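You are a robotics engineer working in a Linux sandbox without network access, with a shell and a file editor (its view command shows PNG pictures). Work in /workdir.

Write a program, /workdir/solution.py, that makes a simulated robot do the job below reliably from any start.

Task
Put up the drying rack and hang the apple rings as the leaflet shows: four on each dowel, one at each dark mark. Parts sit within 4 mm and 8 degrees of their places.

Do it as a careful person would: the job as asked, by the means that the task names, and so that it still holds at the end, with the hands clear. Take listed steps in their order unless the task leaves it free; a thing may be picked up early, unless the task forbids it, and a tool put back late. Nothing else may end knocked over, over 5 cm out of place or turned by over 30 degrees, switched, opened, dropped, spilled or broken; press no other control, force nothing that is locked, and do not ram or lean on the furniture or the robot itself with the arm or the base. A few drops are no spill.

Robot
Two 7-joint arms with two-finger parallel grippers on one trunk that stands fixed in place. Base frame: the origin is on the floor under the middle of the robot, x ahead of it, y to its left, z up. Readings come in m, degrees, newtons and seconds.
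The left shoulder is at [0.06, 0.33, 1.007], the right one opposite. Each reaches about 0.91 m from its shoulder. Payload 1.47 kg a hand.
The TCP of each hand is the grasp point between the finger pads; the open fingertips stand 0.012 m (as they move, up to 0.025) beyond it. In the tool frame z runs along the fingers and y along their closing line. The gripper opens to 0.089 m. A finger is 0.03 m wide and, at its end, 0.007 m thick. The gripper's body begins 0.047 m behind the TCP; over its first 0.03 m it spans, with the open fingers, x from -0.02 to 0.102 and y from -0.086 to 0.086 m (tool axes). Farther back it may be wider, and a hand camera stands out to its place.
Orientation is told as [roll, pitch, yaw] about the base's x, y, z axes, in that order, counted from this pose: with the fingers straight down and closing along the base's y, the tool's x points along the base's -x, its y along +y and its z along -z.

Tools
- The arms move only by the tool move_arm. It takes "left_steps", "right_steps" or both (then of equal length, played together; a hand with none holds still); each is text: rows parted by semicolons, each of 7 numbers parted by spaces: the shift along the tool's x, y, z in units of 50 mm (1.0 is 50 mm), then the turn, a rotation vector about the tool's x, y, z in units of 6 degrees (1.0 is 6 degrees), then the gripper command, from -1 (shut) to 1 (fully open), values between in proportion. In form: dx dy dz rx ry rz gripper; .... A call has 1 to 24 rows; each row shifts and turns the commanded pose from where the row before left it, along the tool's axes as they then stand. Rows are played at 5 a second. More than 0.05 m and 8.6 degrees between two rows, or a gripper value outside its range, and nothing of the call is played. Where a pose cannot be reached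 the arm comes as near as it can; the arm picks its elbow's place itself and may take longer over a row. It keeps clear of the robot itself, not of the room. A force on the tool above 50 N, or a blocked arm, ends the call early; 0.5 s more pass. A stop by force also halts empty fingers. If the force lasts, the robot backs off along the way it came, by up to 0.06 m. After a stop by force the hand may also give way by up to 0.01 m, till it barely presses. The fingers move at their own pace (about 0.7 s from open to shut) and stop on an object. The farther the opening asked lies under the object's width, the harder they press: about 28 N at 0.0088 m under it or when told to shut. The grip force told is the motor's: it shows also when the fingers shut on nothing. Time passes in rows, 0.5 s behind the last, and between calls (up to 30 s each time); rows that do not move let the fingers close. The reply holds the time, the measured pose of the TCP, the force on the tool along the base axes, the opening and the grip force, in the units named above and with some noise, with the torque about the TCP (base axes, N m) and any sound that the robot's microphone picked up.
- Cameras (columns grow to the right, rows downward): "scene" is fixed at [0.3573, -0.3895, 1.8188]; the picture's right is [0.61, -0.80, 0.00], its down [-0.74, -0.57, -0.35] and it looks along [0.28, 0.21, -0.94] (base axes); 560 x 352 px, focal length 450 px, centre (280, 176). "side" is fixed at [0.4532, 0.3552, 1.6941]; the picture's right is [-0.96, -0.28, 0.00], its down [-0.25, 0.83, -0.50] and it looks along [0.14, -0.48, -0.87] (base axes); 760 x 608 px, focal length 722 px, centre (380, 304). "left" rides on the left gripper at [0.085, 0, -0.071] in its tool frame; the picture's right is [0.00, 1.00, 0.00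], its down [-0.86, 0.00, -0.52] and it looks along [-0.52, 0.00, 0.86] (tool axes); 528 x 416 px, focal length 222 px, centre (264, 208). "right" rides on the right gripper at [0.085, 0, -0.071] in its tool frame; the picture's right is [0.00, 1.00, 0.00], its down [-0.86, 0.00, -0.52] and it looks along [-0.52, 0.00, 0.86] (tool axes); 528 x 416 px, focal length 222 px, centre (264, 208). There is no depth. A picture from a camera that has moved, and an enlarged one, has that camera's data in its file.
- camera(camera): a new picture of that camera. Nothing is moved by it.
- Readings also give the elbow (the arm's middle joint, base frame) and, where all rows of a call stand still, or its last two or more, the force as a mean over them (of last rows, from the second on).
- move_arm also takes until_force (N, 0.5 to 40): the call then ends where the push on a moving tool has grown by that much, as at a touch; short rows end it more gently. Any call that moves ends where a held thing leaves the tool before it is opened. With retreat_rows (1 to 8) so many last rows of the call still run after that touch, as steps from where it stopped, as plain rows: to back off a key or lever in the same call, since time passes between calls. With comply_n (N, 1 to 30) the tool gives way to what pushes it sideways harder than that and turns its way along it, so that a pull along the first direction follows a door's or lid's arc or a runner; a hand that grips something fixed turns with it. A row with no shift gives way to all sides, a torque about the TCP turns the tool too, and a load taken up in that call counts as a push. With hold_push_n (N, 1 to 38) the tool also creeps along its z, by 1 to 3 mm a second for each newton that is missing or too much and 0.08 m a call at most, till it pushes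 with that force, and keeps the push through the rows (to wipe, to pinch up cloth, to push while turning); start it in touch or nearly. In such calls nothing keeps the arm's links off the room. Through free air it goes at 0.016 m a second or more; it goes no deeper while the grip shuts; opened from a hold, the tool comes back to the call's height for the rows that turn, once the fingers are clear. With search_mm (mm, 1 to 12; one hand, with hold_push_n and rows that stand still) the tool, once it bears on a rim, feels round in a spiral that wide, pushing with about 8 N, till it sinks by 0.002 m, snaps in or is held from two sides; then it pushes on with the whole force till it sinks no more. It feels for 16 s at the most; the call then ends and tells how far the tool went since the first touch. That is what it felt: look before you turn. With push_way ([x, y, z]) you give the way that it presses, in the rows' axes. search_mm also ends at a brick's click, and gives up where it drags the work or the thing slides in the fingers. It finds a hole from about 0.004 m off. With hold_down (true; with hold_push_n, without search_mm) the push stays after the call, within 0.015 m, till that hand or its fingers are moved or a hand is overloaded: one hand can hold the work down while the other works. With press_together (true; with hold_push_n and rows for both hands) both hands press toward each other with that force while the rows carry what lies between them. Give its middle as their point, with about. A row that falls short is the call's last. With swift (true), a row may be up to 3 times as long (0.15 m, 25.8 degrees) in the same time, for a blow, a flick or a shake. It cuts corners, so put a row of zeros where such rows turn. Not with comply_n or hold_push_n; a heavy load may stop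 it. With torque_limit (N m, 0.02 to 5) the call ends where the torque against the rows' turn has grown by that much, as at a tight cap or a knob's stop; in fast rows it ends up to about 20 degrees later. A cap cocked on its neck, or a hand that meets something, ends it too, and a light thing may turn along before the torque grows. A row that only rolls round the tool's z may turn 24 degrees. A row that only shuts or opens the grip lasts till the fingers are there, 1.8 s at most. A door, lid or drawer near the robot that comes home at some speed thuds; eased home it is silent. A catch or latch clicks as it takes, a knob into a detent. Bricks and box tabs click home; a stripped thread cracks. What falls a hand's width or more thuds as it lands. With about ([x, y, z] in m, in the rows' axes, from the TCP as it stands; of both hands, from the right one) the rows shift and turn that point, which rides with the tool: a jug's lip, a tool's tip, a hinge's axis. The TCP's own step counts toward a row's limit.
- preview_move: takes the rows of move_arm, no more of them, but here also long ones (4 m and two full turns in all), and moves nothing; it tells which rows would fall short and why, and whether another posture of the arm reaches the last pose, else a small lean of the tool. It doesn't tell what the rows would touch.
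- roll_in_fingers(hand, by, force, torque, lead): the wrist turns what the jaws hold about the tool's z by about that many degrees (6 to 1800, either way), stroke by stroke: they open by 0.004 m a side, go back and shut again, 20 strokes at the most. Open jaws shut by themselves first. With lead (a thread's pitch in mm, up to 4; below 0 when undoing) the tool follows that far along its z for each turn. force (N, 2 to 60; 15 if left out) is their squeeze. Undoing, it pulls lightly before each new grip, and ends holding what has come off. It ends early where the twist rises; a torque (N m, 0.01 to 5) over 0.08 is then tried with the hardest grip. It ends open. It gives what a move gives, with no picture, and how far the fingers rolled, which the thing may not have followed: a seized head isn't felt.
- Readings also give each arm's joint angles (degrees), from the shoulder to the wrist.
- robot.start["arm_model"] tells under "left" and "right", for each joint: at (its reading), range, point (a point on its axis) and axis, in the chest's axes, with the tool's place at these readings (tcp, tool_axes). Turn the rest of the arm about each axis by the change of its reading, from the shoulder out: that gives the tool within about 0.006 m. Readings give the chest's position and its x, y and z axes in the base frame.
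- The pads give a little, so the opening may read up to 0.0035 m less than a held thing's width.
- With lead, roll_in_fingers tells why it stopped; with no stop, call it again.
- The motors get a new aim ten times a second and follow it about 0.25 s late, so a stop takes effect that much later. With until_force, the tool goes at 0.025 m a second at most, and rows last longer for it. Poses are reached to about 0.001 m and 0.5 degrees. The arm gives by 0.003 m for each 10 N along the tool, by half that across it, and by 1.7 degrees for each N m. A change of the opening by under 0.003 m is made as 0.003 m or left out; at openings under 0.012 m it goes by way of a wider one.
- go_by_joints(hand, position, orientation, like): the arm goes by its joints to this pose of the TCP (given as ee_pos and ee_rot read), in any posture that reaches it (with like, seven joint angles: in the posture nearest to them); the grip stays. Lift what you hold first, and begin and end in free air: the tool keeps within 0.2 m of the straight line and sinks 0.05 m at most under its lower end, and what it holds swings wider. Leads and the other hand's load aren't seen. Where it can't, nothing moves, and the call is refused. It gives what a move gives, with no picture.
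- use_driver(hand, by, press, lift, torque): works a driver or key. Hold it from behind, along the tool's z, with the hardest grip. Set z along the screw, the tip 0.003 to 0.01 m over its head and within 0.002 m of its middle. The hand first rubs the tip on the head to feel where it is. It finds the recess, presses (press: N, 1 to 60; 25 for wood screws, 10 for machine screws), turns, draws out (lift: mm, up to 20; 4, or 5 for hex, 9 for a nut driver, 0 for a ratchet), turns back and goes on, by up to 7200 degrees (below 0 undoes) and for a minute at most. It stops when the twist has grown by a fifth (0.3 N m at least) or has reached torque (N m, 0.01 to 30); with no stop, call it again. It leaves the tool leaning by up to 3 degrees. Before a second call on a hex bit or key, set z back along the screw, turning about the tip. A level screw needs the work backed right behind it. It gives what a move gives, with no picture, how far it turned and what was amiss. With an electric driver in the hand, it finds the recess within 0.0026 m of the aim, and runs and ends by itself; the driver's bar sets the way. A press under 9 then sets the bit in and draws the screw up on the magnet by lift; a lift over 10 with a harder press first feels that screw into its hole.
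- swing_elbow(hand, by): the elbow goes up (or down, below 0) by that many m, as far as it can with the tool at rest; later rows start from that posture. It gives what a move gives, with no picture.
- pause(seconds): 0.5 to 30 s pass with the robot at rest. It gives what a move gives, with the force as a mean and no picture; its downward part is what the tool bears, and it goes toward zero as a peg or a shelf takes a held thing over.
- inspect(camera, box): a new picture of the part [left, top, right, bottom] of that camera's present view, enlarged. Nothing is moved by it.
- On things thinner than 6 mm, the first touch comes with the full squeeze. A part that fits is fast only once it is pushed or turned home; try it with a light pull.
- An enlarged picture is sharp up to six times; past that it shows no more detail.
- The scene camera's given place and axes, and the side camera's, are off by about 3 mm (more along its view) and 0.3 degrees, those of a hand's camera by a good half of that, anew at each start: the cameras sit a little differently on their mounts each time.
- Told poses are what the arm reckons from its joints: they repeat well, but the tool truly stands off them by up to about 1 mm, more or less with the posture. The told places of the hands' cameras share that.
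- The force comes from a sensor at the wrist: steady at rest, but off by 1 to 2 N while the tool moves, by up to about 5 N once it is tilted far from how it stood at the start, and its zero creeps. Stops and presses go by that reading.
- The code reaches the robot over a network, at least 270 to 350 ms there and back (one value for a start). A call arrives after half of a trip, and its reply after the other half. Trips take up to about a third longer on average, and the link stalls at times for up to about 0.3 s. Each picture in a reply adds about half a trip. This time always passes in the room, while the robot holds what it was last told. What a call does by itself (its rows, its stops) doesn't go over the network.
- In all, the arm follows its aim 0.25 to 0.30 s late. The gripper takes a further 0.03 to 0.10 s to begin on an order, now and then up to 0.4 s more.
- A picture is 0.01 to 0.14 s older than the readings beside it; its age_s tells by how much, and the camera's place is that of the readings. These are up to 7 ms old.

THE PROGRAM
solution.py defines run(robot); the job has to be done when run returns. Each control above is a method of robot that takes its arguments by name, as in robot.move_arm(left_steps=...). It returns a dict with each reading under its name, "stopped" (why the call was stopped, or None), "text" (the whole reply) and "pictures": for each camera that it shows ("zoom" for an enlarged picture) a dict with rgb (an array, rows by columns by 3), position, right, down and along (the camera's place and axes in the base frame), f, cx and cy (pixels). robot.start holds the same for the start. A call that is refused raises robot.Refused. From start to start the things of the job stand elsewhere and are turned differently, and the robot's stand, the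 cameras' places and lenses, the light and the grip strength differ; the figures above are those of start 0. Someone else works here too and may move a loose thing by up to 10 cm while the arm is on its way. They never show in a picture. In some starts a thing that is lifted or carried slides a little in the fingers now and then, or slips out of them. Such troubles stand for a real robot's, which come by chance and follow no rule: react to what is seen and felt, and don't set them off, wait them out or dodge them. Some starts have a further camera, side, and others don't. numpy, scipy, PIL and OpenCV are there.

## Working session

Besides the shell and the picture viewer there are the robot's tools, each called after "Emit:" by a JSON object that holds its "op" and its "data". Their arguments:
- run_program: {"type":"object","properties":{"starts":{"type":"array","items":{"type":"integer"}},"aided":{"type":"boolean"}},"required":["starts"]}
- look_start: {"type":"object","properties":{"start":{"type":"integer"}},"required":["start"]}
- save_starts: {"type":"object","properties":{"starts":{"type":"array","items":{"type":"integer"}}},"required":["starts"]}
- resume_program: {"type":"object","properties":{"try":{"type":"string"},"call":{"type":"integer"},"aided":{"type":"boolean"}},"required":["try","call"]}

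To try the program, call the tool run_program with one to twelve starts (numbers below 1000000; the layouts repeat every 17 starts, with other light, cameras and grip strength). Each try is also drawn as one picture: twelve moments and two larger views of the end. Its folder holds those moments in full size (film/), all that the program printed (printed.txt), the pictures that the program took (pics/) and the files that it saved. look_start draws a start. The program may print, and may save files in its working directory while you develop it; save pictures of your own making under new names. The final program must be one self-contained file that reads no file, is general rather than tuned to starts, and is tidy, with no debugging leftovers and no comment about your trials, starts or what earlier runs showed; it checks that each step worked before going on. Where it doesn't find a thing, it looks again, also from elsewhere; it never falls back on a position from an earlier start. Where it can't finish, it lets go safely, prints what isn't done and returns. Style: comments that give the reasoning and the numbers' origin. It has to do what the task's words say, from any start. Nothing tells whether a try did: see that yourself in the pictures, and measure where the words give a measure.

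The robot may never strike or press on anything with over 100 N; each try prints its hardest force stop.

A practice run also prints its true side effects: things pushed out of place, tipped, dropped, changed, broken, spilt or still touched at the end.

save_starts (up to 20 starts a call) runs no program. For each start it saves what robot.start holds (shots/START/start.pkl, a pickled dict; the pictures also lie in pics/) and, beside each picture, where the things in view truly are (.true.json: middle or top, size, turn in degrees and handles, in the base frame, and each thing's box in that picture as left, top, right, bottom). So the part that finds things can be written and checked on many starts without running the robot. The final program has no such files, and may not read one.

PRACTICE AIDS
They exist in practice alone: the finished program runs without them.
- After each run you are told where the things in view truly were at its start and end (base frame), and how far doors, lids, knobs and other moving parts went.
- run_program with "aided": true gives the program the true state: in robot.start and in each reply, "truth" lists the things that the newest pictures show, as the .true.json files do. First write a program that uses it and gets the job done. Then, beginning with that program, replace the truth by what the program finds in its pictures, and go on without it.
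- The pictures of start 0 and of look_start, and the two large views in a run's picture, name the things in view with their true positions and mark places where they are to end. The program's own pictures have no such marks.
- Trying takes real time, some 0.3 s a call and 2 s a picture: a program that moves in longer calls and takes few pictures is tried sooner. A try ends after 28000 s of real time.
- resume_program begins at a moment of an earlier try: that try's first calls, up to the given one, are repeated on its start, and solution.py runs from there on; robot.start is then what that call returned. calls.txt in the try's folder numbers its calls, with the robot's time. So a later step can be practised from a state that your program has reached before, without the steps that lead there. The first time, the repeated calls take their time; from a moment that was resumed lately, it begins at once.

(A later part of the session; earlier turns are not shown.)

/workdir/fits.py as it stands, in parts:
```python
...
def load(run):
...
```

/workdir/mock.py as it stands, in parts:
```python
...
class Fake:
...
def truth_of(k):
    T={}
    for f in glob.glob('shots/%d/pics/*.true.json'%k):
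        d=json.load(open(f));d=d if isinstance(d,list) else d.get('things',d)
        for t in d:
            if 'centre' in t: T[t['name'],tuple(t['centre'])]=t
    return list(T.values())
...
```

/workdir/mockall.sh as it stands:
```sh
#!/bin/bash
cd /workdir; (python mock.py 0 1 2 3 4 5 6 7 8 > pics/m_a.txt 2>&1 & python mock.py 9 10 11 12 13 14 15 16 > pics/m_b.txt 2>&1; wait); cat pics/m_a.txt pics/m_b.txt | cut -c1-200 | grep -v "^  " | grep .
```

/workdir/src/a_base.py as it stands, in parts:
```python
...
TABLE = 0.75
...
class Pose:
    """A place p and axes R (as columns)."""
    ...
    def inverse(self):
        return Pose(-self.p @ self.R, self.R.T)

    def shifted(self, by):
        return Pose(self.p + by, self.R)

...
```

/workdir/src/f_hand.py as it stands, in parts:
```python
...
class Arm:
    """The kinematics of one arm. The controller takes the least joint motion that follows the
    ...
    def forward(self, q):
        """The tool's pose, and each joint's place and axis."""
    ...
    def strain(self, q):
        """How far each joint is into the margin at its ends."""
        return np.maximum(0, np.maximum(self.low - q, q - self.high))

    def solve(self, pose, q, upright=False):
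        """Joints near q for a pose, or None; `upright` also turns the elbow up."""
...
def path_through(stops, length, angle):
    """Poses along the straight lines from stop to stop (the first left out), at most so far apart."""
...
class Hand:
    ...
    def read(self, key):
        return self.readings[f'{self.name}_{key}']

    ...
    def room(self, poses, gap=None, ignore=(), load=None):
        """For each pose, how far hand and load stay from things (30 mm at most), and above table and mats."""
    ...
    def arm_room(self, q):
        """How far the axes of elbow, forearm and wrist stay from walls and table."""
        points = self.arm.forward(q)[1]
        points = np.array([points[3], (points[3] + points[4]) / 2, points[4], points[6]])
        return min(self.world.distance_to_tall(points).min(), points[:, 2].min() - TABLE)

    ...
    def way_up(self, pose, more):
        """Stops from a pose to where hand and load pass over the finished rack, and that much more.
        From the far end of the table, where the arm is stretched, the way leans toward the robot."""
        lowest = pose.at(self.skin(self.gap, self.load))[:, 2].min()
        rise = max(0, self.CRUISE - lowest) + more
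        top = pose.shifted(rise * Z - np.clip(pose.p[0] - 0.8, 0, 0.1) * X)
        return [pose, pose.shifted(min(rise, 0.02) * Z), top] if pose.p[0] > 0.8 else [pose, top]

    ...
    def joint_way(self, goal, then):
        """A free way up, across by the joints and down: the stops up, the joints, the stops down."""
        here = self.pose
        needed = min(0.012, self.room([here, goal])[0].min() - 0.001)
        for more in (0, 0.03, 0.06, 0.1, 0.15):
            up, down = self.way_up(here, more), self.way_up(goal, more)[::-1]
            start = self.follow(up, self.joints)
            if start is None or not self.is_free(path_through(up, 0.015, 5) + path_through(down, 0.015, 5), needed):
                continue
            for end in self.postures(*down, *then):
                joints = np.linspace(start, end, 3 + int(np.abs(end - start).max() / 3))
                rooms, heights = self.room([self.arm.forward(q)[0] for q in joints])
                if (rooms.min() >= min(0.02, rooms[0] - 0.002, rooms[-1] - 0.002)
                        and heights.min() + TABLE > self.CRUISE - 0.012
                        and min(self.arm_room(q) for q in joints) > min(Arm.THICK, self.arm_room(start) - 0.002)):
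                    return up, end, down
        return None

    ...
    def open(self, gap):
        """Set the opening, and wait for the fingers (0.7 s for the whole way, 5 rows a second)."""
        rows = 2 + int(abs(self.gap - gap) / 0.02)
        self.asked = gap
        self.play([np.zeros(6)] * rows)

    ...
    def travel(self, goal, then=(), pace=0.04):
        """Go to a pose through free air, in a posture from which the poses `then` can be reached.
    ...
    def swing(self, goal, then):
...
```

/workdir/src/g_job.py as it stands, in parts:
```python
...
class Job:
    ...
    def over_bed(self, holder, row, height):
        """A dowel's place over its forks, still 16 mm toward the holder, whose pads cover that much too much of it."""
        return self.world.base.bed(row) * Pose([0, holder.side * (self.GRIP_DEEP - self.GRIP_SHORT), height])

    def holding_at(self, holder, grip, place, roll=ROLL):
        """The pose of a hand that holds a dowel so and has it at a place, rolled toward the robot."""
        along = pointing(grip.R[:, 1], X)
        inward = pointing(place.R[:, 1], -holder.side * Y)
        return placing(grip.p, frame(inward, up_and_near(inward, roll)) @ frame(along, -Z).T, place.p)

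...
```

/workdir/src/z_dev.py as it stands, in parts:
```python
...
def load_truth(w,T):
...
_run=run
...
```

```bash
cd /workdir && cat src/g_job.py
```

```text
# ---------------------------------------------------------------- the job

def up_and_near(along, roll):
    """The direction square to a level axis, rolled from straight up toward the robot."""
    near = unit(np.cross(along, Z))
    near *= -np.sign(near[0])
    return np.cos(np.radians(roll)) * unit(Z - along * along[2]) + np.sin(np.radians(roll)) * near


def pointing(axis, way):
    return axis if axis @ way >= 0 else -axis


class Job:
    HANG = HOLE_R - DOWEL_R         # how far a ring's middle hangs under the dowel's axis
    GRIP_DEEP = 0.028               # length of dowel between the pads while it is threaded
    GRIP_SHORT = 0.0115             # ... and when centred: it stands 14 mm out of the post
    LEAN, ROLL = 20, 70             # of the hand that holds a dowel, see end_grip
    RAISED = SLOT_DEEP - DOWEL_R + RING_R + 0.004       # above its bed, a ring passes the post by 4 mm
    RING_OPEN = 2 * RING_R + 0.012
    RING_SHUT = 0.055               # 3 mm under its width a ring is held with 2 to 5 N; 7 N would dent it

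    def __init__(self, robot):
        self.robot, self.world = robot, World()
        readings = dict(robot.start)
        self.left, self.right = self.hands = [Hand(robot, self.world, n, readings) for n in ('left', 'right')]
        self.left.other, self.right.other = self.right, self.left
        self.seated = {}            # (row, side) -> post
        self.dowel_of = {}          # row -> dowel
        self.hung = {}              # dowel -> its rings
        self.trued = set()          # rows

    def hand_on(self, side):
        return self.left if side > 0 else self.right

    def do(self):
        for hand in self.hands:
            hand.raise_elbow()
        for hand in self.hands:
            hand.travel(Pose([0.6, hand.side * 0.3 - 0.05, 1.03], leaning(0, 35)))
            hand.calibrate()
        self.survey()
        for _ in range(12):
            try:
                while self.step():
                    pass
                return
            except Trouble as trouble:
                self.recover(trouble)

    def step(self):
        """Do the next thing in the leaflet's order; False if nothing is left."""
        for side, row in itertools.product((1, -1), repeat=2):
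            if (row, side) not in self.seated:
                self.set_post(row, side)
                return True
        for row in (1, -1):
            if row not in self.trued:
                self.work_on_row(row, self.hand_on(-row))
                return True
        return False

    def work_on_row(self, row, holder):
        dowel, threader = self.dowel_of.get(row), holder.other
        rings = len(self.hung.get(dowel, ()))
        if dowel in holder.load:
            if rings == len(MARKS):
                self.lay(holder, row)
            else:
                if not threader.load:
                    self.take_ring(threader, row, MARKS[rings])
                self.thread(threader, row, MARKS[rings])
        elif rings < len(MARKS) or not dowel.fitted:
            self.take_dowel(holder, row)
        else:
            self.true_row(holder, row)

    def find_base_again(self, pictures):
        if not self.world.measure(self.world.base, pictures, [0.003, 0.003, 0.0005, 0, 0, 1]):
            raise Trouble('the base is not where it was')

    # -- posts

    def post_grips(self, post):
        """Pads on the two slotted faces, 13 mm under the top; tilted, the arm reaches the far sockets."""
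        heading = heading_of(pointing(post.pose.R[:, 0], X))
        top = post.pose.at(POST_HALF[2] * Z)
        for tilt in (35, 42, 28, 50):
            grip = placing([-0.003, 0, 0.012], leaning(heading, tilt), top - 0.013 * Z)
            yield abs(tilt - 35) / 5, [grip.shifted(0.06 * Z), grip]

    def seated_tool(self, grip, seat):
        """The tool's pose when the post that it holds so is in its seat, with the hand on the near side."""
        tools = [seat * Pose(np.zeros(3), turn(Z, a)) * grip.inverse() for a in (0, 180)]
        return max(tools, key=lambda tool: tool.R[:, 2] @ seat.R[:, 0])

    def set_post(self, row, side):
        hand = next((h for h in self.hands if h.load), None) or self.take_post(row, side)
        self.insert(hand, row, side)

    def take_post(self, row, side):
        world, hand = self.world, self.hand_on(side)
        seat = world.base.seat(row, side)
        options = []
        for post in world.posts:
            for cost, stops in ([] if post.fitted else self.post_grips(post)):
                tool = self.seated_tool(stops[1].inverse() * post.pose, seat)
                if hand.postures(*stops, tool.shifted(0.03 * Z), tool):
                    # The inner post first: it would stand in the way of the outer one.
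                    aside = side * world.base.pose.local(post.pose.p)[1]
                    options.append((cost + 100 * (aside < 0) + 50 * abs(aside), stops, post, tool))
        choice = hand.choose(options, 0.028)
        if not choice:
            raise Trouble('no post can be taken')
        _, (above, grip), post, tool = choice
        hand.other.make_way()
        hand.open(0.028)
        hand.travel(above, then=[grip, tool.shifted(0.03 * Z), tool])
        before = post.pose
        if not world.measure(post, [hand.look_at(post)], [0.003, 0.003, 0.0005, 0, 0, 4]):
            raise Trouble('the post is not where it was')
        grip = post.pose * before.inverse() * grip
        hand.move(grip.shifted(0.025 * Z))
        if not hand.move(grip, guard=4):
            raise Trouble('the hand met something on its way to the post')
        hand.settle(grip, 0.001)
        # The pads draw the post to their middle and square it.
        lying = hand.pose.inverse() * post.pose
        post.pose = hand.pose * Pose(lying.p * [1, 0, 1], frame(lying.R[:, 2] * [1, 0, 1], lying.R[:, 0] * [1, 0, 1]))
        if not hand.grasp(post, 2 * POST_HALF[0]):
            raise Trouble('the post was missed')
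        hand.move(hand.pose.shifted(0.012 * Z), pace=0.01)
        return hand

    def insert(self, hand, row, side):
        world, post = self.world, hand.held

        def tool(height):
            return self.seated_tool(hand.load[post], world.base.seat(row, side)).shifted(height * Z)
        hand.travel(tool(SOCKET_DEEP + 0.012), then=[tool(0)], pace=0.02)
        for _ in range(3):
            seat = world.base.seat(row, side)
            picture = hand.look(np.vstack([post.block().skin(0.05), seat.at([[0.05, -0.05, -0.03], [-0.03, 0.05, -0.03]])]))
            if not hand.measure_load(post, [picture], [0.002, 0.0003, 0.001, 0.2, 2, 0.2]):
                raise Trouble('the post sits badly in the fingers')
            self.find_base_again([picture])
            hand.move(tool(SOCKET_DEEP + 0.005), pace=0.01)
            hand.settle(tool(SOCKET_DEEP + 0.005))
            hand.move(tool(-0.006), pace=0.003, guard=5)
            if post.pose.p[2] - seat.p[2] < SOCKET_DEEP / 2:
                break
            hand.move(tool(SOCKET_DEEP + 0.012), pace=0.01)
        else:
            raise Trouble('the post does not go in')
        hand.release(0.028)
        post.pose = world.base.seat(row, side)
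        post.fitted, self.seated[row, side] = True, post
        hand.move(hand.pose.shifted(0.06 * Z), pace=0.02)
        if not world.measure(post, [hand.look_at(post)], [0.001, 0.001, 0.001, 1, 1, 2]):
            raise Trouble('the post is not in its socket')

    # -- dowels

    def end_grip(self, dowel_pose, side, deep, roll, sunk=0.002):
        """The tool's pose with the last `deep` of the dowel's end on that side between the pads.

        The hand leans away from the rings, to leave room for the other one and for the posts.
        Rolled toward the robot, its pads lie above and below the dowel: they then bear the rings'
        lever by pressure, while friction alone lets the dowel sag at about 0.07 N m (four rings).
        """
        inward = pointing(dowel_pose.R[:, 1], -side * Y)
        out = up_and_near(inward, roll)
        R = frame(np.sin(np.radians(self.LEAN)) * inward - np.cos(np.radians(self.LEAN)) * out, inward)
        corner = dowel_pose.p + (deep - DOWEL_HALF) * inward - sunk * out
        return placing([0.015, 0, fingertip(2 * DOWEL_R)], R, corner)

    def over_bed(self, holder, row, height):
        """A dowel's place over its forks, still 16 mm toward the holder, whose pads cover that much too much of it."""
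        return self.world.base.bed(row) * Pose([0, holder.side * (self.GRIP_DEEP - self.GRIP_SHORT), height])

    def holding_at(self, holder, grip, place, roll=ROLL):
        """The pose of a hand that holds a dowel so and has it at a place, rolled toward the robot."""
        along = pointing(grip.R[:, 1], X)
        inward = pointing(place.R[:, 1], -holder.side * Y)
        return placing(grip.p, frame(inward, up_and_near(inward, roll)) @ frame(along, -Z).T, place.p)

    def take_dowel(self, holder, row):
        world = self.world

        def grips(dowel):
            for roll, sunk in itertools.product((0, 10, 20, 30), (0.002, 0.0005)):
                grip = self.end_grip(dowel.pose, holder.side, self.GRIP_DEEP, roll, sunk)
                yield abs(roll - 10) / 10 + (sunk < 0.002) * 2 - 100 * dowel.pose.p[0], [grip.shifted(0.06 * Z), grip], dowel
        choice = holder.choose([o for d in world.dowels if not d.fitted for o in grips(d)], 0.018, world.dowels)
        if not choice:
            raise Trouble('no dowel can be taken')
        _, (above, grip), dowel = choice
        holder.other.make_way()
        holder.open(0.018)
        holder.travel(above, then=[grip, *self.dowel_way(holder, grip.inverse() * dowel.pose, row)])
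        before = dowel.pose
        if not world.measure(dowel, [holder.look_at(dowel)], [0.003, 0.003, 0.0005, 0, 0, 1]):
            raise Trouble('the dowel is not where it was')
        grip = dowel.pose * before.inverse() * grip
        holder.move(grip.shifted(0.02 * Z))
        holder.settle(grip.shifted(0.02 * Z), 0.001)
        if not holder.move(grip, guard=4):
            raise Trouble('the hand met something on its way to the dowel')
        holder.settle(grip, 0.0007)
        if not holder.grasp(dowel, 2 * DOWEL_R):
            raise Trouble('the dowel was missed')
        self.dowel_of[row], self.hung[dowel] = dowel, []
        holder.move(holder.pose.shifted(0.025 * Z), pace=0.012)
        stops = self.dowel_way(holder, holder.load[dowel], row)
        for i, stop in enumerate(stops[:-1]):
            holder.travel(stop, then=stops[i + 1:], pace=0.02)

    def dowel_way(self, holder, grip, row):
        """Low to the rack, up in front of the near posts, over them to its own, and down."""
        before = self.over_bed(holder, -1, 0) * Pose(-0.03 * X)
        return [self.holding_at(holder, grip, before.shifted(-0.03 * Z), 25),
                self.holding_at(holder, grip, before.shifted(0.025 * Z)),
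                *(self.holding_at(holder, grip, self.over_bed(holder, row, h)) for h in (self.RAISED, 0))]

    def present(self, holder, row, pictures=()):
        """See how the dowel sits in the fingers, where it can slide and swing, and hold it level over its forks."""
        dowel = holder.held
        if not holder.measure_load(dowel, [holder.look_at(dowel), *pictures], [0.003, 0.003, 0.003, 1.5, 0, 1.5], 0.006):
            raise Trouble('the dowel sits badly in the fingers')
        station = self.holding_at(holder, holder.load[dowel], self.over_bed(holder, row, self.RAISED))
        if norm(dowel.pose.at([[0, s * DOWEL_HALF, 0] for s in (-1, 1)])
                - (station * holder.load[dowel]).at([[0, s * DOWEL_HALF, 0] for s in (-1, 1)])).max() > 0.0015:
            holder.travel(station, pace=0.008)

    # -- rings

    def ring_grips(self, hand, ring):
        """Across the ring, with the pads' lowest corner just past its middle and 1.5 mm above its
        underside. The steep tilt lets the dowel pass the camera later on."""
        up = pointing(ring.pose.R[:, 2], Z)
        for heading, tilt, sunk in itertools.product(range(-75, 76, 15), (57, 52, 46), (0.003, 0.001)):
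            R = frame(up, X) @ leaning(heading, tilt)
            ahead = unit(R[:, 2] - up * (R[:, 2] @ up))
            grip = placing([-0.015, 0, fingertip(2 * RING_R)], R, ring.pose.p + 0.0015 * ahead - sunk * up)
            yield abs(heading + 15 * hand.side) / 20 + (57 - tilt) / 3 + 4 * (sunk < 0.003), [grip.shifted(0.06 * Z), grip]

    def take_ring(self, hand, row, mark):
        world = self.world
        loose = sorted((r for r in world.rings if not r.fitted),
                       key=lambda r: (hand.side * world.base.pose.local(r.pose.p)[1] < 0,
                                      norm(r.pose.p - self.turning_place(hand))))
        for ring in loose:
            choice = hand.choose(self.ring_grips(hand, ring), self.RING_OPEN, [ring])
            if choice:
                break
        else:
            raise Trouble('no ring can be taken')
        hand.open(self.RING_OPEN)
        above, grip = choice[1]
        held = grip.inverse() * ring.pose
        hand.travel(above, then=[grip, self.ring_level(hand, held), *self.threading(hand, ring, held, row, mark)])
        if not world.measure(ring, [hand.look_at(ring)], [0.003, 0.003, 0.001, 4, 4, 0]):
            raise Trouble('the ring is not where it was')
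        choice = hand.choose([o for o in self.ring_grips(hand, ring) if o[1][0].gap_to(hand.pose)[1] < 20], self.RING_OPEN, [ring])
        if not choice:
            raise Trouble('the ring cannot be taken')
        grip = choice[1][1]
        hand.move(grip.shifted(0.02 * Z))
        hand.settle(grip.shifted(0.02 * Z), 0.001)
        hand.move(grip, guard=3)
        if hand.pose.gap_to(grip)[0] > 0.003:
            raise Trouble('the hand met something on its way to the ring')
        ring.pose.p = hand.pose.at(hand.pose.local(ring.pose.p) * [1, 0, 1])        # the pads centre it
        if not hand.grasp(ring, 2 * RING_R - 0.001, self.RING_SHUT):
            raise Trouble('the ring was missed')
        hand.move(hand.pose.shifted(0.02 * Z), pace=0.01)
        held = hand.load[ring]
        hand.travel(self.ring_level(hand, held), then=self.threading(hand, ring, held, row, mark), pace=0.025)

    def turning_place(self, hand):
        """Where a ring is turned upright: beside the rack, low, and far from the table's edge."""
        return self.world.base.pose.at([0, hand.side * 0.21, 0.045])

    def ring_level(self, hand, held):
        heading = heading_of(self.world.base.pose.R[:, 0]) - 15 * hand.side
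        R = turn(Z, heading) @ frame(pointing(held.R[:, 2], X), Z).T
        return placing(held.p, R, self.turning_place(hand) - 0.018 * Z)

    def threading(self, hand, ring, held, row, mark):
        """The stops by which a ring, held so, is slid over the free tip to a mark (counted toward that tip)."""
        dowel = self.dowel_of[row]
        out = pointing(dowel.pose.R[:, 1], hand.side * Y)
        axis = pointing(held.R[:, 2], X)
        options = []
        for roll, skew in itertools.product((0, 15, 30, 45), (0, 4, 8, 12)):
            # Skewing the ring a little takes the camera off the dowel's line.
            R = frame(out, up_and_near(out, roll)) @ frame(turn(Y, -skew) @ axis, -Z).T
            # The top of the hole is where it will hang.
            at_mark = placing(held.p, R, dowel.pose.p + (mark + HOLE_R * np.sin(np.radians(skew))) * out)
            options.append((abs(roll - 15) / 15 + skew / 2,
                            [placing(held.p, R, self.turning_place(hand)), at_mark.shifted((DOWEL_HALF + 0.025 - mark) * out),
                             at_mark, at_mark.shifted(-(self.HANG - 0.001) * Z)]))
        choice = hand.choose(options, self.RING_OPEN, [ring], load={})
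        if not choice:
            raise Trouble('the ring cannot be brought to the dowel')
        return choice[1]

    def thread(self, hand, row, mark):
        holder, ring, dowel = hand.other, hand.held, self.dowel_of[row]
        stops = self.threading(hand, ring, hand.load[ring], row, mark)
        if hand.pose.gap_to(stops[1])[1] > 30:
            hand.travel(stops[0], then=stops[1:], pace=0.025)
        hand.travel(stops[1], then=stops[2:], pace=0.02)
        picture = hand.look_at(ring)
        if not hand.measure_load(ring, [picture], [0.002, 0.002, 0.002, 5, 5, 0]):
            raise Trouble('the ring sits badly in the fingers')
        self.present(holder, row)
        _, before_tip, at_mark, lowered = self.threading(hand, ring, hand.load[ring], row, mark)
        hand.settle(before_tip, 0.001)
        hand.move(at_mark, pace=0.018)
        hand.settle(at_mark, 0.0007)
        hand.move(lowered, pace=0.004)
        hand.release(self.RING_OPEN)
        out = pointing(dowel.pose.R[:, 1], hand.side * Y)
        ring.pose = Pose(dowel.pose.p + mark * out - self.HANG * Z, frame(out, Z))
        ring.fitted = True
        holder.carry(ring)
        self.hung[dowel].append(ring)
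        hand.move(hand.pose.shifted(0.06 * unit(-hand.pose.R[:, 2] + out * (hand.pose.R[:, 2] @ out))), pace=0.02)
        picture = hand.look_at(ring, dowel)
        if not holder.measure_load(ring, [picture], [0.001, 0.001, 0.003, 4, 2, 0]):
            raise Trouble('the ring does not hang on the dowel')
        self.present(holder, row, [picture])

    # -- laying and truing

    def overlook(self, hand):
        """Bring a hand's camera over the rack."""
        base = self.world.base.pose
        for near, aside in ((0, 0.02), (0.03, 0.05), (0.06, 0.1)):
            R = leaning(heading_of(base.R[:, 0]), hand.DOWNWARD + 8)
            goal = placing(hand.mount.p, R, base.at([-0.02 - near, hand.side * aside, 0.31]))
            if hand.postures(goal):
                if hand.pose.gap_to(goal)[0] > 0.005:
                    hand.travel(goal)
                return
        raise Trouble('the rack cannot be looked at')

    def lay(self, holder, row):
        world, viewer, dowel = self.world, holder.other, holder.held

        def tool(height):
            return self.holding_at(holder, holder.load[dowel], self.over_bed(holder, row, height))
        self.overlook(viewer)
        picture = viewer.look_at(world.base, dowel)
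        self.find_base_again([picture])
        self.present(holder, row, [picture])
        holder.move(tool(0.013), pace=0.008)
        holder.settle(tool(0.013))
        holder.move(tool(0.0005), pace=0.002, guard=3)
        if abs(dowel.pose.p[2] - world.base.bed(row).p[2]) > 0.003:
            raise Trouble('the dowel does not go into the forks')
        holder.release(0.018)
        dowel.fitted = True
        holder.move(holder.pose.shifted(0.04 * holder.side * world.base.pose.R[:, 1]), pace=0.015)

    def true_row(self, holder, row):
        viewer = holder.other
        for _ in range(3):
            self.inspect_row(viewer, row)
            if abs(self.shift_of(row)) < 0.0012:
                break
            self.centre(holder, row)
        holder.go_home()
        self.trued.add(row)

    def inspect_row(self, viewer, row):
        world, dowel = self.world, self.dowel_of[row]
        self.overlook(viewer)
        pictures = [viewer.look_at(world.base, dowel)]
        self.find_base_again(pictures)
        bed = world.base.bed(row)
        dowel.pose = bed * Pose(self.shift_of(row) * Y)
        if not world.measure(dowel, pictures, [0.001, 0.004, 0.0003, 0, 0, 0.5], 0.006):
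            raise Trouble('the dowel is not in the forks')
        for ring in self.hung[dowel]:
            ring.pose = Pose(dowel.pose.at([0, dowel.pose.local(ring.pose.p)[1], -self.HANG]), frame(bed.R[:, 1], Z))
            if not world.measure(ring, pictures, [0.0003, 0.001, 0.004, 4, 1, 0], 0.006):
                raise Trouble('a ring is not on the dowel')

    def shift_of(self, row):
        return self.world.base.bed(row).local(self.dowel_of[row].pose.p)[1]

    def centre(self, hand, row):
        """Take the dowel by its very end and carry it the rest of the way. Slid instead, it would
        drag the loose posts askew."""
        dowel, along = self.dowel_of[row], self.world.base.pose.R[:, 1]
        shift = self.shift_of(row)
        # 1 mm high, so that the closing fingers lift the dowel rather than press on the post.
        grip = self.end_grip(dowel.pose, hand.side, self.GRIP_SHORT, self.ROLL, 0.004).shifted(0.001 * Z)
        aside = grip.shifted(0.025 * hand.side * along)
        hand.travel(aside, then=[grip])
        hand.settle(aside)
        hand.move(grip, pace=0.004, guard=3)
        hand.settle(grip)
        if not hand.grasp(dowel, 2 * DOWEL_R):
            raise Trouble('the dowel was missed')
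        for ring in self.hung[dowel]:
            hand.carry(ring)
        centred = grip.shifted(-shift * along)
        hand.move(grip.shifted(0.002 * Z), centred.shifted(0.002 * Z), pace=0.004)
        hand.settle(centred.shifted(0.002 * Z))
        hand.move(centred.shifted(-0.0005 * Z), pace=0.002, guard=3)
        hand.release(0.018)
        hand.move(hand.pose.shifted(0.03 * hand.side * along), pace=0.015)


def run(robot):
    Job(robot).do()
```

```bash
cd /workdir && cat src/z_dev.py mock.py && tail -30 pics/mock1.txt
```

```text
# ---- development instrumentation
import pickle as _pk, time as _time
_T={'truth':[], 'n':0, 'job':None, 'log':[]}
def _say(*a):
    j=_T['job'];print('%5.0f'%(j.left.readings['time'] if j else 0),*a)
def _mm(v): return '['+' '.join('%.1f'%x for x in np.atleast_1d(v)*1000)+']'
def _dg(v): return '['+' '.join('%.1f'%x for x in np.atleast_1d(v))+']'
_KIND={'Base':'rack base','Post':'forked','Dowel':'wooden dowel','Ring':'apple ring'}
_note=Hand.note
def _n(self,reply):
    if 'truth' in reply and reply.get('pictures'): _T['truth']=reply['truth']
    for l in reply.get('text','').split('\n'):
        if any(k in l for k in ('short by','leant','thud','sound','heard','blocked','left the tool','keeps clear','itself')): _say('!',self.name,l[:200])
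    return _note(self,reply)
Hand.note=_n
_pic=Hand.picture
def _p(self,raw,reply):
    p=_pic(self,raw,reply);p.raw=raw;p.hand=self.name;p.truth=reply.get('truth');return p
Hand.picture=_p
def _strip(p): return dict(hand=p.hand,eye=p.eye,told=np.array(p.raw['position']),axes=p.axes,f=p.f,cx=p.raw['cx'],cy=p.raw['cy'],hands=[(b.pose.p,b.pose.R,b.half,b.disc) for b in p.hands])
_measure=World.measure
def _m(self,part,pictures,play,reach=0.004,needed=0.6):
    before=part.pose
    others=[p.block() for p in self.parts() if p is not part]
    pose,support,count=fit(part,pictures,play,reach,others)
    ok=_measure(self,part,pictures,play,reach,needed)
    kind=type(part).__name__;tr=[t for p in pictures for t in (p.truth or []) if _KIND[kind] in t['name']]
    t=min(tr,key=lambda t:norm(t['centre']-pose.p)) if tr else None
    import sys;who=sys._getframe(1);who=(who.f_back if who.f_code.co_name=='measure_load' else who).f_code.co_name
    ax=2 if kind in('Ring','Post') else 1
    _say('  m%d'%_T['n'],who,kind,'ok' if ok else 'FAIL','%.2f'%support,count,'moved',_mm(pose.p-before.p),'%.1f'%before.gap_to(pose)[1],*(('err',_mm(pose.p-t['centre']),'true',t['yaw'],t['tilt'],'axis',_dg(np.degrees(np.arcsin(np.clip(pose.R[:,ax],-1,1))))) if t else ()))
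    _T['log'].append(dict(n=_T['n'],who=who,kind=kind,before=(before.p,before.R),after=(pose.p,pose.R),play=play,reach=reach,support=support,truth=t,others=[(b.pose.p,b.pose.R,b.half,b.disc) for b in others],pics=[_strip(p) for p in pictures]))
    _T['n']+=1
    return ok
World.measure=_m
def _trace(cls,name):
    f=getattr(cls,name)
    def g(self,*a,**k):
        _say('>',name,*[getattr(x,'name',x if isinstance(x,(int,float)) else type(x).__name__) for x in a])
        return f(self,*a,**k)
    setattr(cls,name,g)
for _f in ('take_post','insert','take_dowel','take_ring','thread','lay','centre','survey','recover','true_ring','stand_up','fetch_dowel'):
    if hasattr(Job,_f): _trace(Job,_f)
_sw=Hand.swing
def _s(self,goal,then):
    r=_sw(self,goal,then)
    if not r: _say('  swing failed',self.name,_mm(goal.p),_dg(self.joints))
    return r
Hand.swing=_s
_grasp=Hand.grasp
def _g(self,*a):
    r=_grasp(self,*a);_say('  grasp',r,self.gap,self.read('grasp_force'),'J',_dg(self.joints));return r
Hand.grasp=_g
_cal=Hand.calibrate
def _c(self):
    r=_cal(self);_say('  calibrate',self.name,r,_mm(self.mount.p));return r
Hand.calibrate=_c
def _truth_survey(self):
    T={}
    for hand in self.hands:
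        for x,y in ((0.6,0.32),(0.5,0.26),(0.54,0.08)):
            hand.travel(Pose([x,hand.side*y-0.07,1.03],leaning(0,35)))
            pic=hand.look()
            for t in pic.truth: T[t['name'],tuple(t['centre'])if 'centre' in t else 0]=t
        hand.go_home()
    load_truth(self.world,T.values())
def load_truth(w,T):
    for t in T:
        if 'centre' not in t or t.get('yaw') is None: continue
        P=Pose(t['centre'],turn(Z,t['yaw']+90));n=t['name']
        if 'rack base' in n: w.base=Base(P)
        elif 'forked' in n: w.posts.append(Post(P.shifted(.0005*Z)))
        elif 'wooden dowel' in n: w.dowels.append(Dowel(P))
        elif 'apple' in n: w.rings.append(Ring(Pose(P.p+.0005*Z)));w.rings[-1].tilt=t['tilt']
        elif 'rest' in n: w.clutter.append(Block(P,[.036,.081,.0095]))
        elif 'blue board' in n: w.mats.append(Block(P,[.0875,.0875,.003]))
    w.mats=[Block(Pose([r.pose.p[0],r.pose.p[1],.753]),[.04,.04,.003]) for r in w.rings if r.pose.p[2]>.76]
    w.rings=[r for r in w.rings if r.pose.p[2]>.7]
    g=np.stack(np.meshgrid(*[np.arange(n) for n in GRID_CELLS],indexing='ij'),-1)*CELL+GRID_FROM;b=w.base.pose.p
    free=(g[...,1]>b[1]-0.52)&~((g[...,0]>b[0]+.123)&(np.abs(g[...,1]-b[1])<.165))&(g[...,0]<1.04)
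    w.tall=cv2.distanceTransform(free.astype(np.uint8),cv2.DIST_L2,5)*CELL
if not hasattr(Job,'survey'): Job.survey=_truth_survey
def _skip(self,trouble):
    # statistics only: leave the lost part out and go on
    import traceback
    _say('TROUBLE',trouble,[f.name+':%d'%f.lineno for f in traceback.extract_tb(trouble.__traceback__)][2:])
    w=self.world
    if not isinstance(trouble,Slipped):
        for h in self.hands: h.look()
        raise trouble
    h=trouble.hand;part=h.held;_say('  lost',type(part).__name__,'at',_mm(part.pose.p),'gap',h.gap)
    lost=list(h.load);h.load={};h.open(.058)
    for l in(w.posts,w.rings,w.dowels):
        for p in lost:
            if p in l: l.remove(p)
    h.move(h.pose.shifted(.08*Z));T={}
    for x,y in((.5,.26),(.6,.15)):
        h.travel(Pose([x,h.side*y-0.07,1.03],leaning(0,35)))
        for t in h.look().truth: T[t['name'],tuple(t.get('centre',[0]))]=t
    for t in T.values():
        if _KIND[type(part).__name__] in t['name']: _say('   now',t['name'],_mm(t['centre']),t['yaw'],t['tilt'])
    if isinstance(part,Post):
        k=next((row,side) for side,row in itertools.product((1,-1),repeat=2) if (row,side) not in self.seated);self.seated[k]=part
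    elif isinstance(part,Ring):
        for row,d in self.dowel_of.items():
            if d in h.other.load and part not in self.hung[d]: self.hung[d].append(part)
    else: self.trued.add(1 if 1 not in self.trued else -1)
if not hasattr(Job,'recover'): Job.recover=_skip
def _report(robot,job):
    T=[t for c in ('scene','left','right') for t in robot.camera(camera=c).get('truth',[]) if 'centre' in t]
    T=list({(t['name'],tuple(t['centre'])):t for t in T}.values())
    b=[t for t in T if 'rack base' in t['name']]
    if not b: return
    B=Pose(b[0]['centre'],turn(Z,b[0]['yaw']+90))
    for k in ('forked','wooden','apple'):
        print('END',k,*['%s y%d t%d'%(_mm(B.local(np.array(t['centre']))).replace('.0',''),(t['yaw']-b[0]['yaw']+45)%90-45,t['tilt']) for t in sorted(T,key=lambda t:(round(B.local(np.array(t['centre']))[0],1),t['centre'][1])) if k in t['name']])
_init=Job.__init__
def _i(self,robot):
    _init(self,robot);_T['job']=self
Job.__init__=_i
_run=run
def run(robot):
    import io,contextlib,traceback
    buf=io.StringIO()
    with contextlib.redirect_stdout(buf):
        try: _run(robot)
        except Exception: print('EXC',traceback.format_exc()[-700:])
        _say('finished')
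        if 'truth' in robot.start: _report(robot,_T['job'])
    open('log.txt','w').write(buf.getvalue());_pk.dump(_T['log'],open('fits.pkl','wb'))
    print('\n'.join(l[:160] for l in buf.getvalue().split('\n') if 'TROUBLE' in l or 'Error' in l or 'Slipped:' in l or 'not done' in l)[-300:])
import sys,pickle,json,glob,time,traceback
exec(''.join(open(f).read() for f in sorted(glob.glob('/workdir/src/[a-z]_*.py'))))
class Fake:
    class Refused(Exception): pass
    def __init__(s,k):
        s.start=pickle.load(open('shots/%d/start.pkl'%k,'rb'));s.st={k:v for k,v in s.start.items() if k not in('pictures','arm_model')}
        s.arm={n:Arm(s.start,n) for n in('left','right')};s.q={n:np.array(s.start[n+'_joint angles']) for n in s.arm};s.rng={n:[] for n in s.arm};s.calls=0
        s.pose={n:s.arm[n].forward(s.q[n])[0] for n in s.arm}
    def reply(s):
        s.calls+=1;s.st['time']+=.9
        for n in s.arm:
            P=s.pose[n];s.st[n+'_ee_pos']=P.p.tolist();s.st[n+'_ee_rot']=Rotation.from_matrix(P.R@np.diag([-1.,1,-1])).as_euler('xyz',degrees=True).tolist()
            s.st[n+'_joint angles']=s.q[n].tolist();s.st[n+'_elbow']=s.arm[n].forward(s.q[n])[1][3].tolist();s.rng[n].append(s.q[n])
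        return dict(s.st,text='',stopped=None)
    def move_arm(s,left_steps=None,right_steps=None,**k):
        for n,t in(('left',left_steps),('right',right_steps)):
            if t:
                rows=[[float(v) for v in r.split()] for r in t.split(';')];assert len(rows)<=24
                for r in rows:
                    assert norm(np.array(r[:3]))<=1 and norm(np.array(r[3:6]))*6<=8.6,r
                    s.pose[n]=s.pose[n]*Pose(np.array(r[:3])*.05,turn_by(np.array(r[3:6])*6));q=s.arm[n].solve(s.pose[n],s.q[n]);s.st['time']+=.2
                    if q is None: _say('MOCK: out of reach',n,s.pose[n].p,s.q[n].round())
                    else: s.q[n]=q
                s.st[n+'_finger_gap']=max((r[6]+1)*.0444,s.width.get(n,0));s.st[n+'_grasp_force']=5
        return s.reply()
    width={}
    def swing_elbow(s,hand,by):
        A=s.arm[hand];q=s.q[hand]
        for i in range(200):
            t,p,a=A.forward(q);J=np.vstack([np.cross(a,t.p-p).T,a.T]);n=np.linalg.svd(J)[2][-1]
            c=[A.solve(s.pose[hand],q+d*n) for d in(2,-2)];c=[x for x in c if x is not None]
            b=max(c,key=lambda x:A.forward(x)[1][3][2])
            if A.forward(b)[1][3][2]<=p[3][2]+1e-5:break
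            q=b
        s.q[hand]=q;_say('swung',q.round());return s.reply()
    def go_by_joints(s,hand,position,orientation,like):
        s.q[hand]=np.array(like);s.pose[hand]=s.arm[hand].forward(s.q[hand])[0];s.st['time']+=3;return s.reply()
def truth_of(k):
    T={}
    for f in glob.glob('shots/%d/pics/*.true.json'%k):
        d=json.load(open(f));d=d if isinstance(d,list) else d.get('things',d)
        for t in d:
            if 'centre' in t: T[t['name'],tuple(t['centre'])]=t
    return list(T.values())
Hand.look=lambda s,p=None:None
def _rec(s,t): raise t
Job.recover=_rec
Hand.calibrate=lambda s:True
World.measure=lambda s,*a,**k:True
_g0,_r0=Hand.grasp,Hand.release
def g(s,part,width,asked=0.):
    s.robot.width[s.name]=width;return _g0(s,part,width,asked)
def r(s,gap):
    s.robot.width[s.name]=0;return _r0(s,gap)
Hand.grasp,Hand.release=g,r
_lw=Hand.low_way
def lw(s,goal,then):
    w=_lw(s,goal,then)
    if s.load: _say('   low_way',type(s.held).__name__,None if w is None else ('stops %d rise %.0f'%(len(w),1e3*(max(p.p[2] for p in w)-max(s.pose.p[2],goal.p[2])))))
    return w
Hand.low_way=lw
_ch=Hand.choose
def ch(s,options,gap,ignore=(),load=None,**k):
    o=_ch(s,options,gap,ignore,load,**k)
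    if o: 
        a,b=s.room(o[1],gap,ignore,load);_say('   choose cost %.1f room %.1f height %.1f'%(o[0],a.min()*1e3,b.min()*1e3),sys._getframe(1).f_code.co_name)
    else: _say('   choose NONE',sys._getframe(1).f_code.co_name)
    return o
Hand.choose=ch
if __name__=='__main__':
    import io,contextlib
    for k in map(int,sys.argv[1:]):
        Fake.width={};robot=Fake(k);Job.survey=lambda s:(s.world.base or load_truth(s.world,truth_of(k)))
        buf=io.StringIO();t=time.time();msg='ok'
        with contextlib.redirect_stdout(buf):
            try: _run(robot)
            except Exception: msg=traceback.format_exc()[-600:]
        open('pics/mock%d.txt'%k,'w').write(buf.getvalue())
        print(k,'cpu %.0f sim %.0f calls %d'%(time.time()-t,robot.st['time'],robot.calls),'swingfail',buf.getvalue().count('swing failed'),'rise',sorted(int(l.split()[-1]) for l in buf.getvalue().split('\n') if 'rise' in l and not l.endswith(' 0')),'noway',sum('low_way' in l and 'None' in l for l in buf.getvalue().split('\n')),'MOCK',buf.getvalue().count('MOCK'),msg)
    0 swung [  18.  -21.    0.  119.    0.   82. -162.]
    9 > take_post 1 1
    9    choose cost 8.1 room 3.8 height 57.1 take_post
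   19   grasp True 0.018 5 J [31.9 13.7 -7.0 135.4 -30.2 3.7 37.1]
   21 > insert left 1 1
   21    low_way Post stops 3 rise 0
   33 > take_post -1 1
   33    choose cost 9.5 room 5.0 height 56.7 take_post
   44   grasp True 0.018 5 J [30.9 11.5 -2.1 132.4 -65.6 29.7 109.8]
   46 > insert left -1 1
   46    low_way Post stops 3 rise 0
   57 > take_post 1 -1
   57    choose cost 11.5 room 5.0 height 56.7 take_post
   73   grasp True 0.018 5 J [33.9 7.3 -20.0 138.7 112.5 1.5 -110.2]
   74 > insert right 1 -1
   74    low_way Post stops 4 rise 0
   89 > take_post -1 -1
   89    choose cost 10.4 room 5.0 height 56.7 take_post
  101   grasp True 0.018 5 J [1.5 11.5 -1.4 133.8 -98.6 1.5 101.3]
  102 > insert right -1 -1
  102    low_way Post stops 3 rise 0
  113 > take_dowel right 1
  113    choose cost -59.2 room 19.1 height 2.9 take_dowel
  115   swing failed right [574.3 -201.3 843.9] [1.6 22.8 13.6 112.4 -49.6 16.3 57.1]
  120   swing failed right [574.3 -201.3 843.9] [-5.1 -18.5 -1.3 139.8 8.1 24.1 -12.8]
```

```bash
cd /workdir && cat > d1.py <<'EOF'
import sys
src=open('mock.py').read().split("if __name__=='__main__':")[0]
exec(src)
import io,contextlib
def dbg_follow(self,stops,q):
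    needed, allowed = min(Arm.THICK, self.arm_room(q) - 0.002), self.arm.strain(q) + 1
    for j,(a,b) in enumerate(zip(stops,stops[1:])):
        for pose in path_through([a,b], 0.04, 10):
            q2 = self.arm.solve(pose, q)
            if q2 is None: print('seg',j,'no solve',q.round(),pose.p.round(3));return
            q=q2
            if self.arm_room(q) < needed: print('seg',j,'arm room',self.arm_room(q),q.round(),pose.p.round(3),self.arm.forward(q)[1][[3,4,6]].round(3));return
            if np.any(self.arm.strain(q) > allowed): print('seg',j,'strain',q.round());return
        print('seg',j,'ok',q.round(),b.p.round(3))
_tr=Hand.travel
def tr(self,goal,then=(),pace=.04):
    try: return _tr(self,goal,then,pace)
    except Trouble:
        with contextlib.redirect_stdout(sys.__stdout__):
            print('FAIL',self.name,goal.p)
            for seed in Arm.ELBOW_UP:
                q=self.arm.solve(goal,seed,upright=True);print(None if q is None else q.round())
                if q is not None: dbg_follow(self,[goal,*then],q)
        raise
Hand.travel=tr
for k in map(int,sys.argv[1:]):
    Fake.width={};robot=Fake(k);Job.survey=lambda s:(s.world.base or load_truth(s.world,truth_of(k)))
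    with contextlib.redirect_stdout(io.StringIO()):
        try: _run(robot)
        except Trouble as e: print(e,file=sys.__stdout__)
EOF
python d1.py 1 2
```

```text
FAIL right [ 0.57427771 -0.20131555  0.84391104]
[   8.   14.    3.  126.   34.   28. -103.]
seg 0 ok [   6.   22.    6.  126.   41.   21. -110.] [ 0.574 -0.201  0.784]
seg 1 ok [   1.   26.   13.  118.   47.   12. -128.] [ 0.648 -0.194  0.82 ]
seg 2 arm room 0.078 [ -48.   64.   76.  130.   37.  -44. -162.] [ 0.643 -0.194  0.847] [[ 0.277 -0.497  1.124]
 [ 0.426 -0.211  0.987]
 [ 0.532 -0.245  0.934]]
[   5.   14.    6.  127.   33.   28. -102.]
seg 0 ok [   4.   22.    9.  126.   39.   20. -109.] [ 0.574 -0.201  0.784]
seg 1 ok [  -2.   26.   16.  118.   45.   12. -126.] [ 0.648 -0.194  0.82 ]
seg 2 arm room 0.080000006 [ -48.   63.   76.  131.   37.  -44. -161.] [ 0.643 -0.194  0.847] [[ 0.276 -0.496  1.126]
 [ 0.426 -0.211  0.986]
 [ 0.532 -0.245  0.934]]
the right hand has no free way
FAIL right [ 0.59619445 -0.12657109  0.84391104]
[ 14.  21.   4. 117.  30.  31. -99.]
seg 0 ok [  12.   28.    6.  117.   35.   23. -105.] [ 0.596 -0.127  0.784]
seg 1 ok [   2.   26.   15.  120.   46.    9. -123.] [ 0.639 -0.173  0.82 ]
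seg 2 arm room 0.08400001 [ -43.   60.   73.  132.   34.  -46. -152.] [ 0.634 -0.173  0.847] [[ 0.284 -0.472  1.142]
 [ 0.411 -0.19   0.976]
 [ 0.522 -0.222  0.934]]
[ 12.  21.   5. 117.  29.  30. -99.]
seg 0 ok [  11.   28.    8.  117.   33.   23. -104.] [ 0.596 -0.127  0.784]
seg 1 ok [   0.   26.   17.  120.   44.    9. -122.] [ 0.639 -0.173  0.82 ]
seg 2 arm room 0.074 [ -44.   65.   70.  135.   19.  -55. -149.] [ 0.632 -0.173  0.856] [[ 0.291 -0.483  1.116]
 [ 0.39  -0.192  0.945]
 [ 0.508 -0.222  0.925]]
the right hand has no free way
```

```bash
cd /workdir && python - <<'EOF'
import re
s=open('src/f_hand.py').read()
s=s.replace('''        """A free way up, across by the joints and down: the stops up, the joints, the stops down."""
        here = self.pose
        needed = min(0.012, self.room([here, goal])[0].min() - 0.001)
        for more in (0, 0.03, 0.06, 0.1, 0.15):
            up, down = self.way_up(here, more), self.way_up(goal, more)[::-1]
''','''        """A free way up, across by the joints and down: the stops up, the joints, the stops down."""
        here = self.pose
        needed = min(0.012, self.room([here, goal])[0].min() - 0.001)
        ways = [([here], [goal])] if self.load else []
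        ways += [(self.way_up(here, more), self.way_up(goal, more)[::-1]) for more in (0, 0.03, 0.06, 0.1, 0.15)]
        for up, down in ways:
''')
s=s.replace('''                        and heights.min() + TABLE > self.CRUISE - 0.012
''','''                        and heights.min() > min(heights[0], heights[-1], self.CRUISE - TABLE) - 0.012
''')
open('src/f_hand.py','w').write(s)
s=open('src/g_job.py').read()
s=s.replace('''        for i, stop in enumerate(stops[:-1]):
            holder.travel(stop, then=stops[i + 1:], pace=0.02)

    def dowel_way(self, holder, grip, row):
        """Low to the rack, up in front of the near posts, over them to its own, and down."""
        before = self.over_bed(holder, -1, 0) * Pose(-0.03 * X)
        return [self.holding_at(holder, grip, before.shifted(-0.03 * Z), 25),
                self.holding_at(holder, grip, before.shifted(0.025 * Z)),
                *(self.holding_at(holder, grip, self.over_bed(holder, row, h)) for h in (self.RAISED, 0))]
''','''        for i, stop in enumerate(stops):
            holder.travel(stop, then=stops[i + 1:], pace=0.02)
        # By the joints: on a straight line this roll of the hand would throw the elbow out sideways.
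        station, laid = (self.holding_at(holder, holder.load[dowel], self.over_bed(holder, row, h)) for h in (self.RAISED, 0))
        if not holder.swing(station, [laid]):
            holder.travel(station, then=[laid], pace=0.02)

    def dowel_way(self, holder, grip):
        """Low to the rack, and up in front of the near posts."""
        before = self.over_bed(holder, -1, 0) * Pose(-0.03 * X)
        return [self.holding_at(holder, grip, before.shifted(height * Z), 15) for height in (-0.03, self.RAISED)]
''')
s=s.replace("self.dowel_way(holder, grip.inverse() * dowel.pose, row)","self.dowel_way(holder, grip.inverse() * dowel.pose)").replace("self.dowel_way(holder, holder.load[dowel], row)","self.dowel_way(holder, holder.load[dowel])")
open('src/g_job.py','w').write(s)
EOF
time ./mockall.sh
```

```text
0 cpu 19 sim 504 calls 235 swingfail 5 rise [] noway 0 MOCK 0 ok
1 cpu 18 sim 509 calls 236 swingfail 4 rise [-10] noway 0 MOCK 0 ok
2 cpu 18 sim 506 calls 235 swingfail 5 rise [] noway 0 MOCK 0 ok
3 cpu 10 sim 127 calls 64 swingfail 2 rise [] noway 2 MOCK 0 Traceback (most recent call last):
Trouble: the right hand has no free way
4 cpu 19 sim 508 calls 236 swingfail 3 rise [] noway 0 MOCK 0 ok
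5 cpu 21 sim 508 calls 236 swingfail 3 rise [] noway 0 MOCK 0 ok
6 cpu 12 sim 245 calls 116 swingfail 4 rise [] noway 0 MOCK 0 Traceback (most recent call last):
Trouble: the left hand has no free way
7 cpu 22 sim 506 calls 236 swingfail 6 rise [15, 40] noway 0 MOCK 0 ok
8 cpu 19 sim 512 calls 235 swingfail 5 rise [] noway 0 MOCK 0 ok
9 cpu 17 sim 507 calls 236 swingfail 3 rise [] noway 0 MOCK 0 ok
10 cpu 18 sim 505 calls 237 swingfail 3 rise [] noway 0 MOCK 0 ok
11 cpu 18 sim 506 calls 235 swingfail 3 rise [] noway 0 MOCK 0 ok
12 cpu 14 sim 287 calls 136 swingfail 4 rise [] noway 0 MOCK 22 ck (most recent call last):
Trouble: the right hand has no free way
13 cpu 19 sim 506 calls 235 swingfail 3 rise [] noway 0 MOCK 0 ok
14 cpu 19 sim 503 calls 234 swingfail 2 rise [] noway 0 MOCK 0 ok
15 cpu 10 sim 130 calls 65 swingfail 2 rise [] noway 2 MOCK 0 Traceback (most recent call last):
Trouble: the right hand has no free way
16 cpu 19 sim 502 calls 236 swingfail 4 rise [] noway 0 MOCK 0 ok
real	2m39.192s
user	4m53.508s
sys	0m0.124s
```

```bash
cd /workdir && for k in 3 6 12; do echo == $k; tail -n 7 pics/mock$k.txt | cut -c1-170; done; grep -n -m3 -B3 MOCK pics/mock12.txt | cut -c1-170; (python d1.py 3 6 > pics/d_a.txt & python d1.py 15 > pics/d_b.txt; wait); cut -c1-150 pics/d_a.txt pics/d_b.txt
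```

```text
== 3
  121   grasp True 0.008 5 J [-0.1 23.0 8.5 124.6 38.2 22.8 -112.6]
  122    low_way Dowel stops 1 rise 0
  125    low_way Dowel stops 1 rise 0
  127   swing failed right [764.2 -241.9 880.3] [-3.3 24.2 5.6 103.1 28.1 43.1 -116.1]
  127    low_way Dowel None
  127   swing failed right [764.2 -241.9 880.3] [-3.3 24.2 5.6 103.1 28.1 43.1 -116.1]
  127    low_way Dowel None
== 6
  233    low_way Ring stops 1 rise 0
  236    choose cost 0.0 room 14.3 height 23.2 threading
  244 > take_ring left 1 0.063
  244    choose cost 0.0 room 30.0 height 8.1 take_ring
  245    choose cost 0.0 room 22.1 height 23.2 threading
  245   swing failed left [803.1 196.1 840.7] [39.0 61.8 -26.9 42.7 53.3 55.3 98.6]
  245   swing failed left [550.0 260.0 1030.0] [39.0 61.8 -26.9 42.7 53.3 55.3 98.6]
== 12
  285 MOCK: out of reach right [ 0.72092299 -0.31053192  0.84102522] [  73.   90.  -82.  121.  167.   59. -170.]
  285 MOCK: out of reach right [ 0.71877664 -0.32270456  0.84102523] [  73.   90.  -82.  121.  167.   59. -170.]
  285 MOCK: out of reach right [ 0.71704037 -0.33255267  0.84102516] [  73.   90.  -82.  121.  167.   59. -170.]
  285 MOCK: out of reach right [ 0.71637703 -0.33631451  0.84102518] [  73.   90.  -82.  121.  167.   59. -170.]
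  287 > centre right 1
  287   swing failed right [718.0 -338.1 840.8] [73.0 90.3 -81.5 121.2 167.0 59.1 -169.9]
  287   swing failed right [550.0 -380.0 1030.0] [73.0 90.3 -81.5 121.2 167.0 59.1 -169.9]
26-  129    low_way Dowel stops 1 rise 0
27-  132   swing failed right [723.3 -296.9 880.3] [1.6 14.4 -0.4 118.2 32.1 33.0 -106.4]
28-  132    low_way Dowel stops 4 rise 0
29:  132 MOCK: out of reach right [ 0.68180092 -0.27558031  0.89040642] [ -14.   21.   26.  119.   75.   -0. -155.]
30:  132 MOCK: out of reach right [ 0.68965946 -0.27961945  0.89040644] [ -14.   21.   26.  119.   75.   -0. -155.]
31:  132 MOCK: out of reach right [ 0.6973462  -0.28357011  0.89040648] [ -14.   21.   26.  119.   75.   -0. -155.]
FAIL right [ 0.76422998 -0.24192428  0.88032591]
[ -6.  50.  -0. 101. -44. -49. -62.]
seg 0 ok [ -6.  56.  -0.  99. -42. -51. -65.] [ 0.764 -0.242  0.841]
[ -6.  50.  -0. 101. -44. -49. -62.]
seg 0 ok [ -6.  56.  -0.  99. -42. -51. -65.] [ 0.764 -0.242  0.841]
the right hand has no free way
FAIL left [0.80310643 0.19611507 0.84066653]
[  4.  50.   4.  97. -13. -24.   5.]
seg 0 ok [  5.  59.   3.  93. -12. -29.   4.] [0.803 0.196 0.781]
seg 1 ok [ 38.  48. -11. 110.  22. -34.  -1.] [0.701 0.067 0.808]
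seg 2 ok [ 28.  43. -15.  91.  65.  39.  58.] [0.706 0.086 0.813]
seg 3 ok [ 31.  49. -19.  71.  56.  47.  77.] [0.749 0.016 0.883]
seg 4 ok [ 35.  60. -20.  53.  52.  49.  90.] [ 0.755 -0.074  0.883]
seg 5 ok [ 35.  60. -20.  53.  52.  48.  90.] [ 0.755 -0.074  0.878]
[  4.  50.   4.  97. -14. -24.   6.]
seg 0 ok [  5.  59.   2.  93. -13. -29.   5.] [0.803 0.196 0.781]
seg 1 ok [ 38.  48. -11. 110.  22. -34.  -0.] [0.701 0.067 0.808]
seg 2 ok [ 27.  43. -15.  91.  65.  39.  58.] [0.706 0.086 0.813]
seg 3 ok [ 31.  49. -18.  71.  55.  47.  77.] [0.749 0.016 0.883]
seg 4 ok [ 35.  60. -19.  53.  52.  48.  90.] [ 0.755 -0.074  0.883]
seg 5 ok [ 35.  60. -19.  53.  52.  48.  90.] [ 0.755 -0.074  0.878]
the left hand has no free way
FAIL right [ 0.7669509  -0.27854176  0.88032598]
[-10.  52.  -2.  95. -55. -50. -55.]
seg 0 ok [-10.  58.  -2.  93. -52. -52. -58.] [ 0.767 -0.279  0.841]
[-10.  52.  -2.  95. -55. -50. -55.]
seg 0 ok [-10.  58.  -2.  93. -52. -52. -58.] [ 0.767 -0.279  0.841]
the right hand has no free way
```

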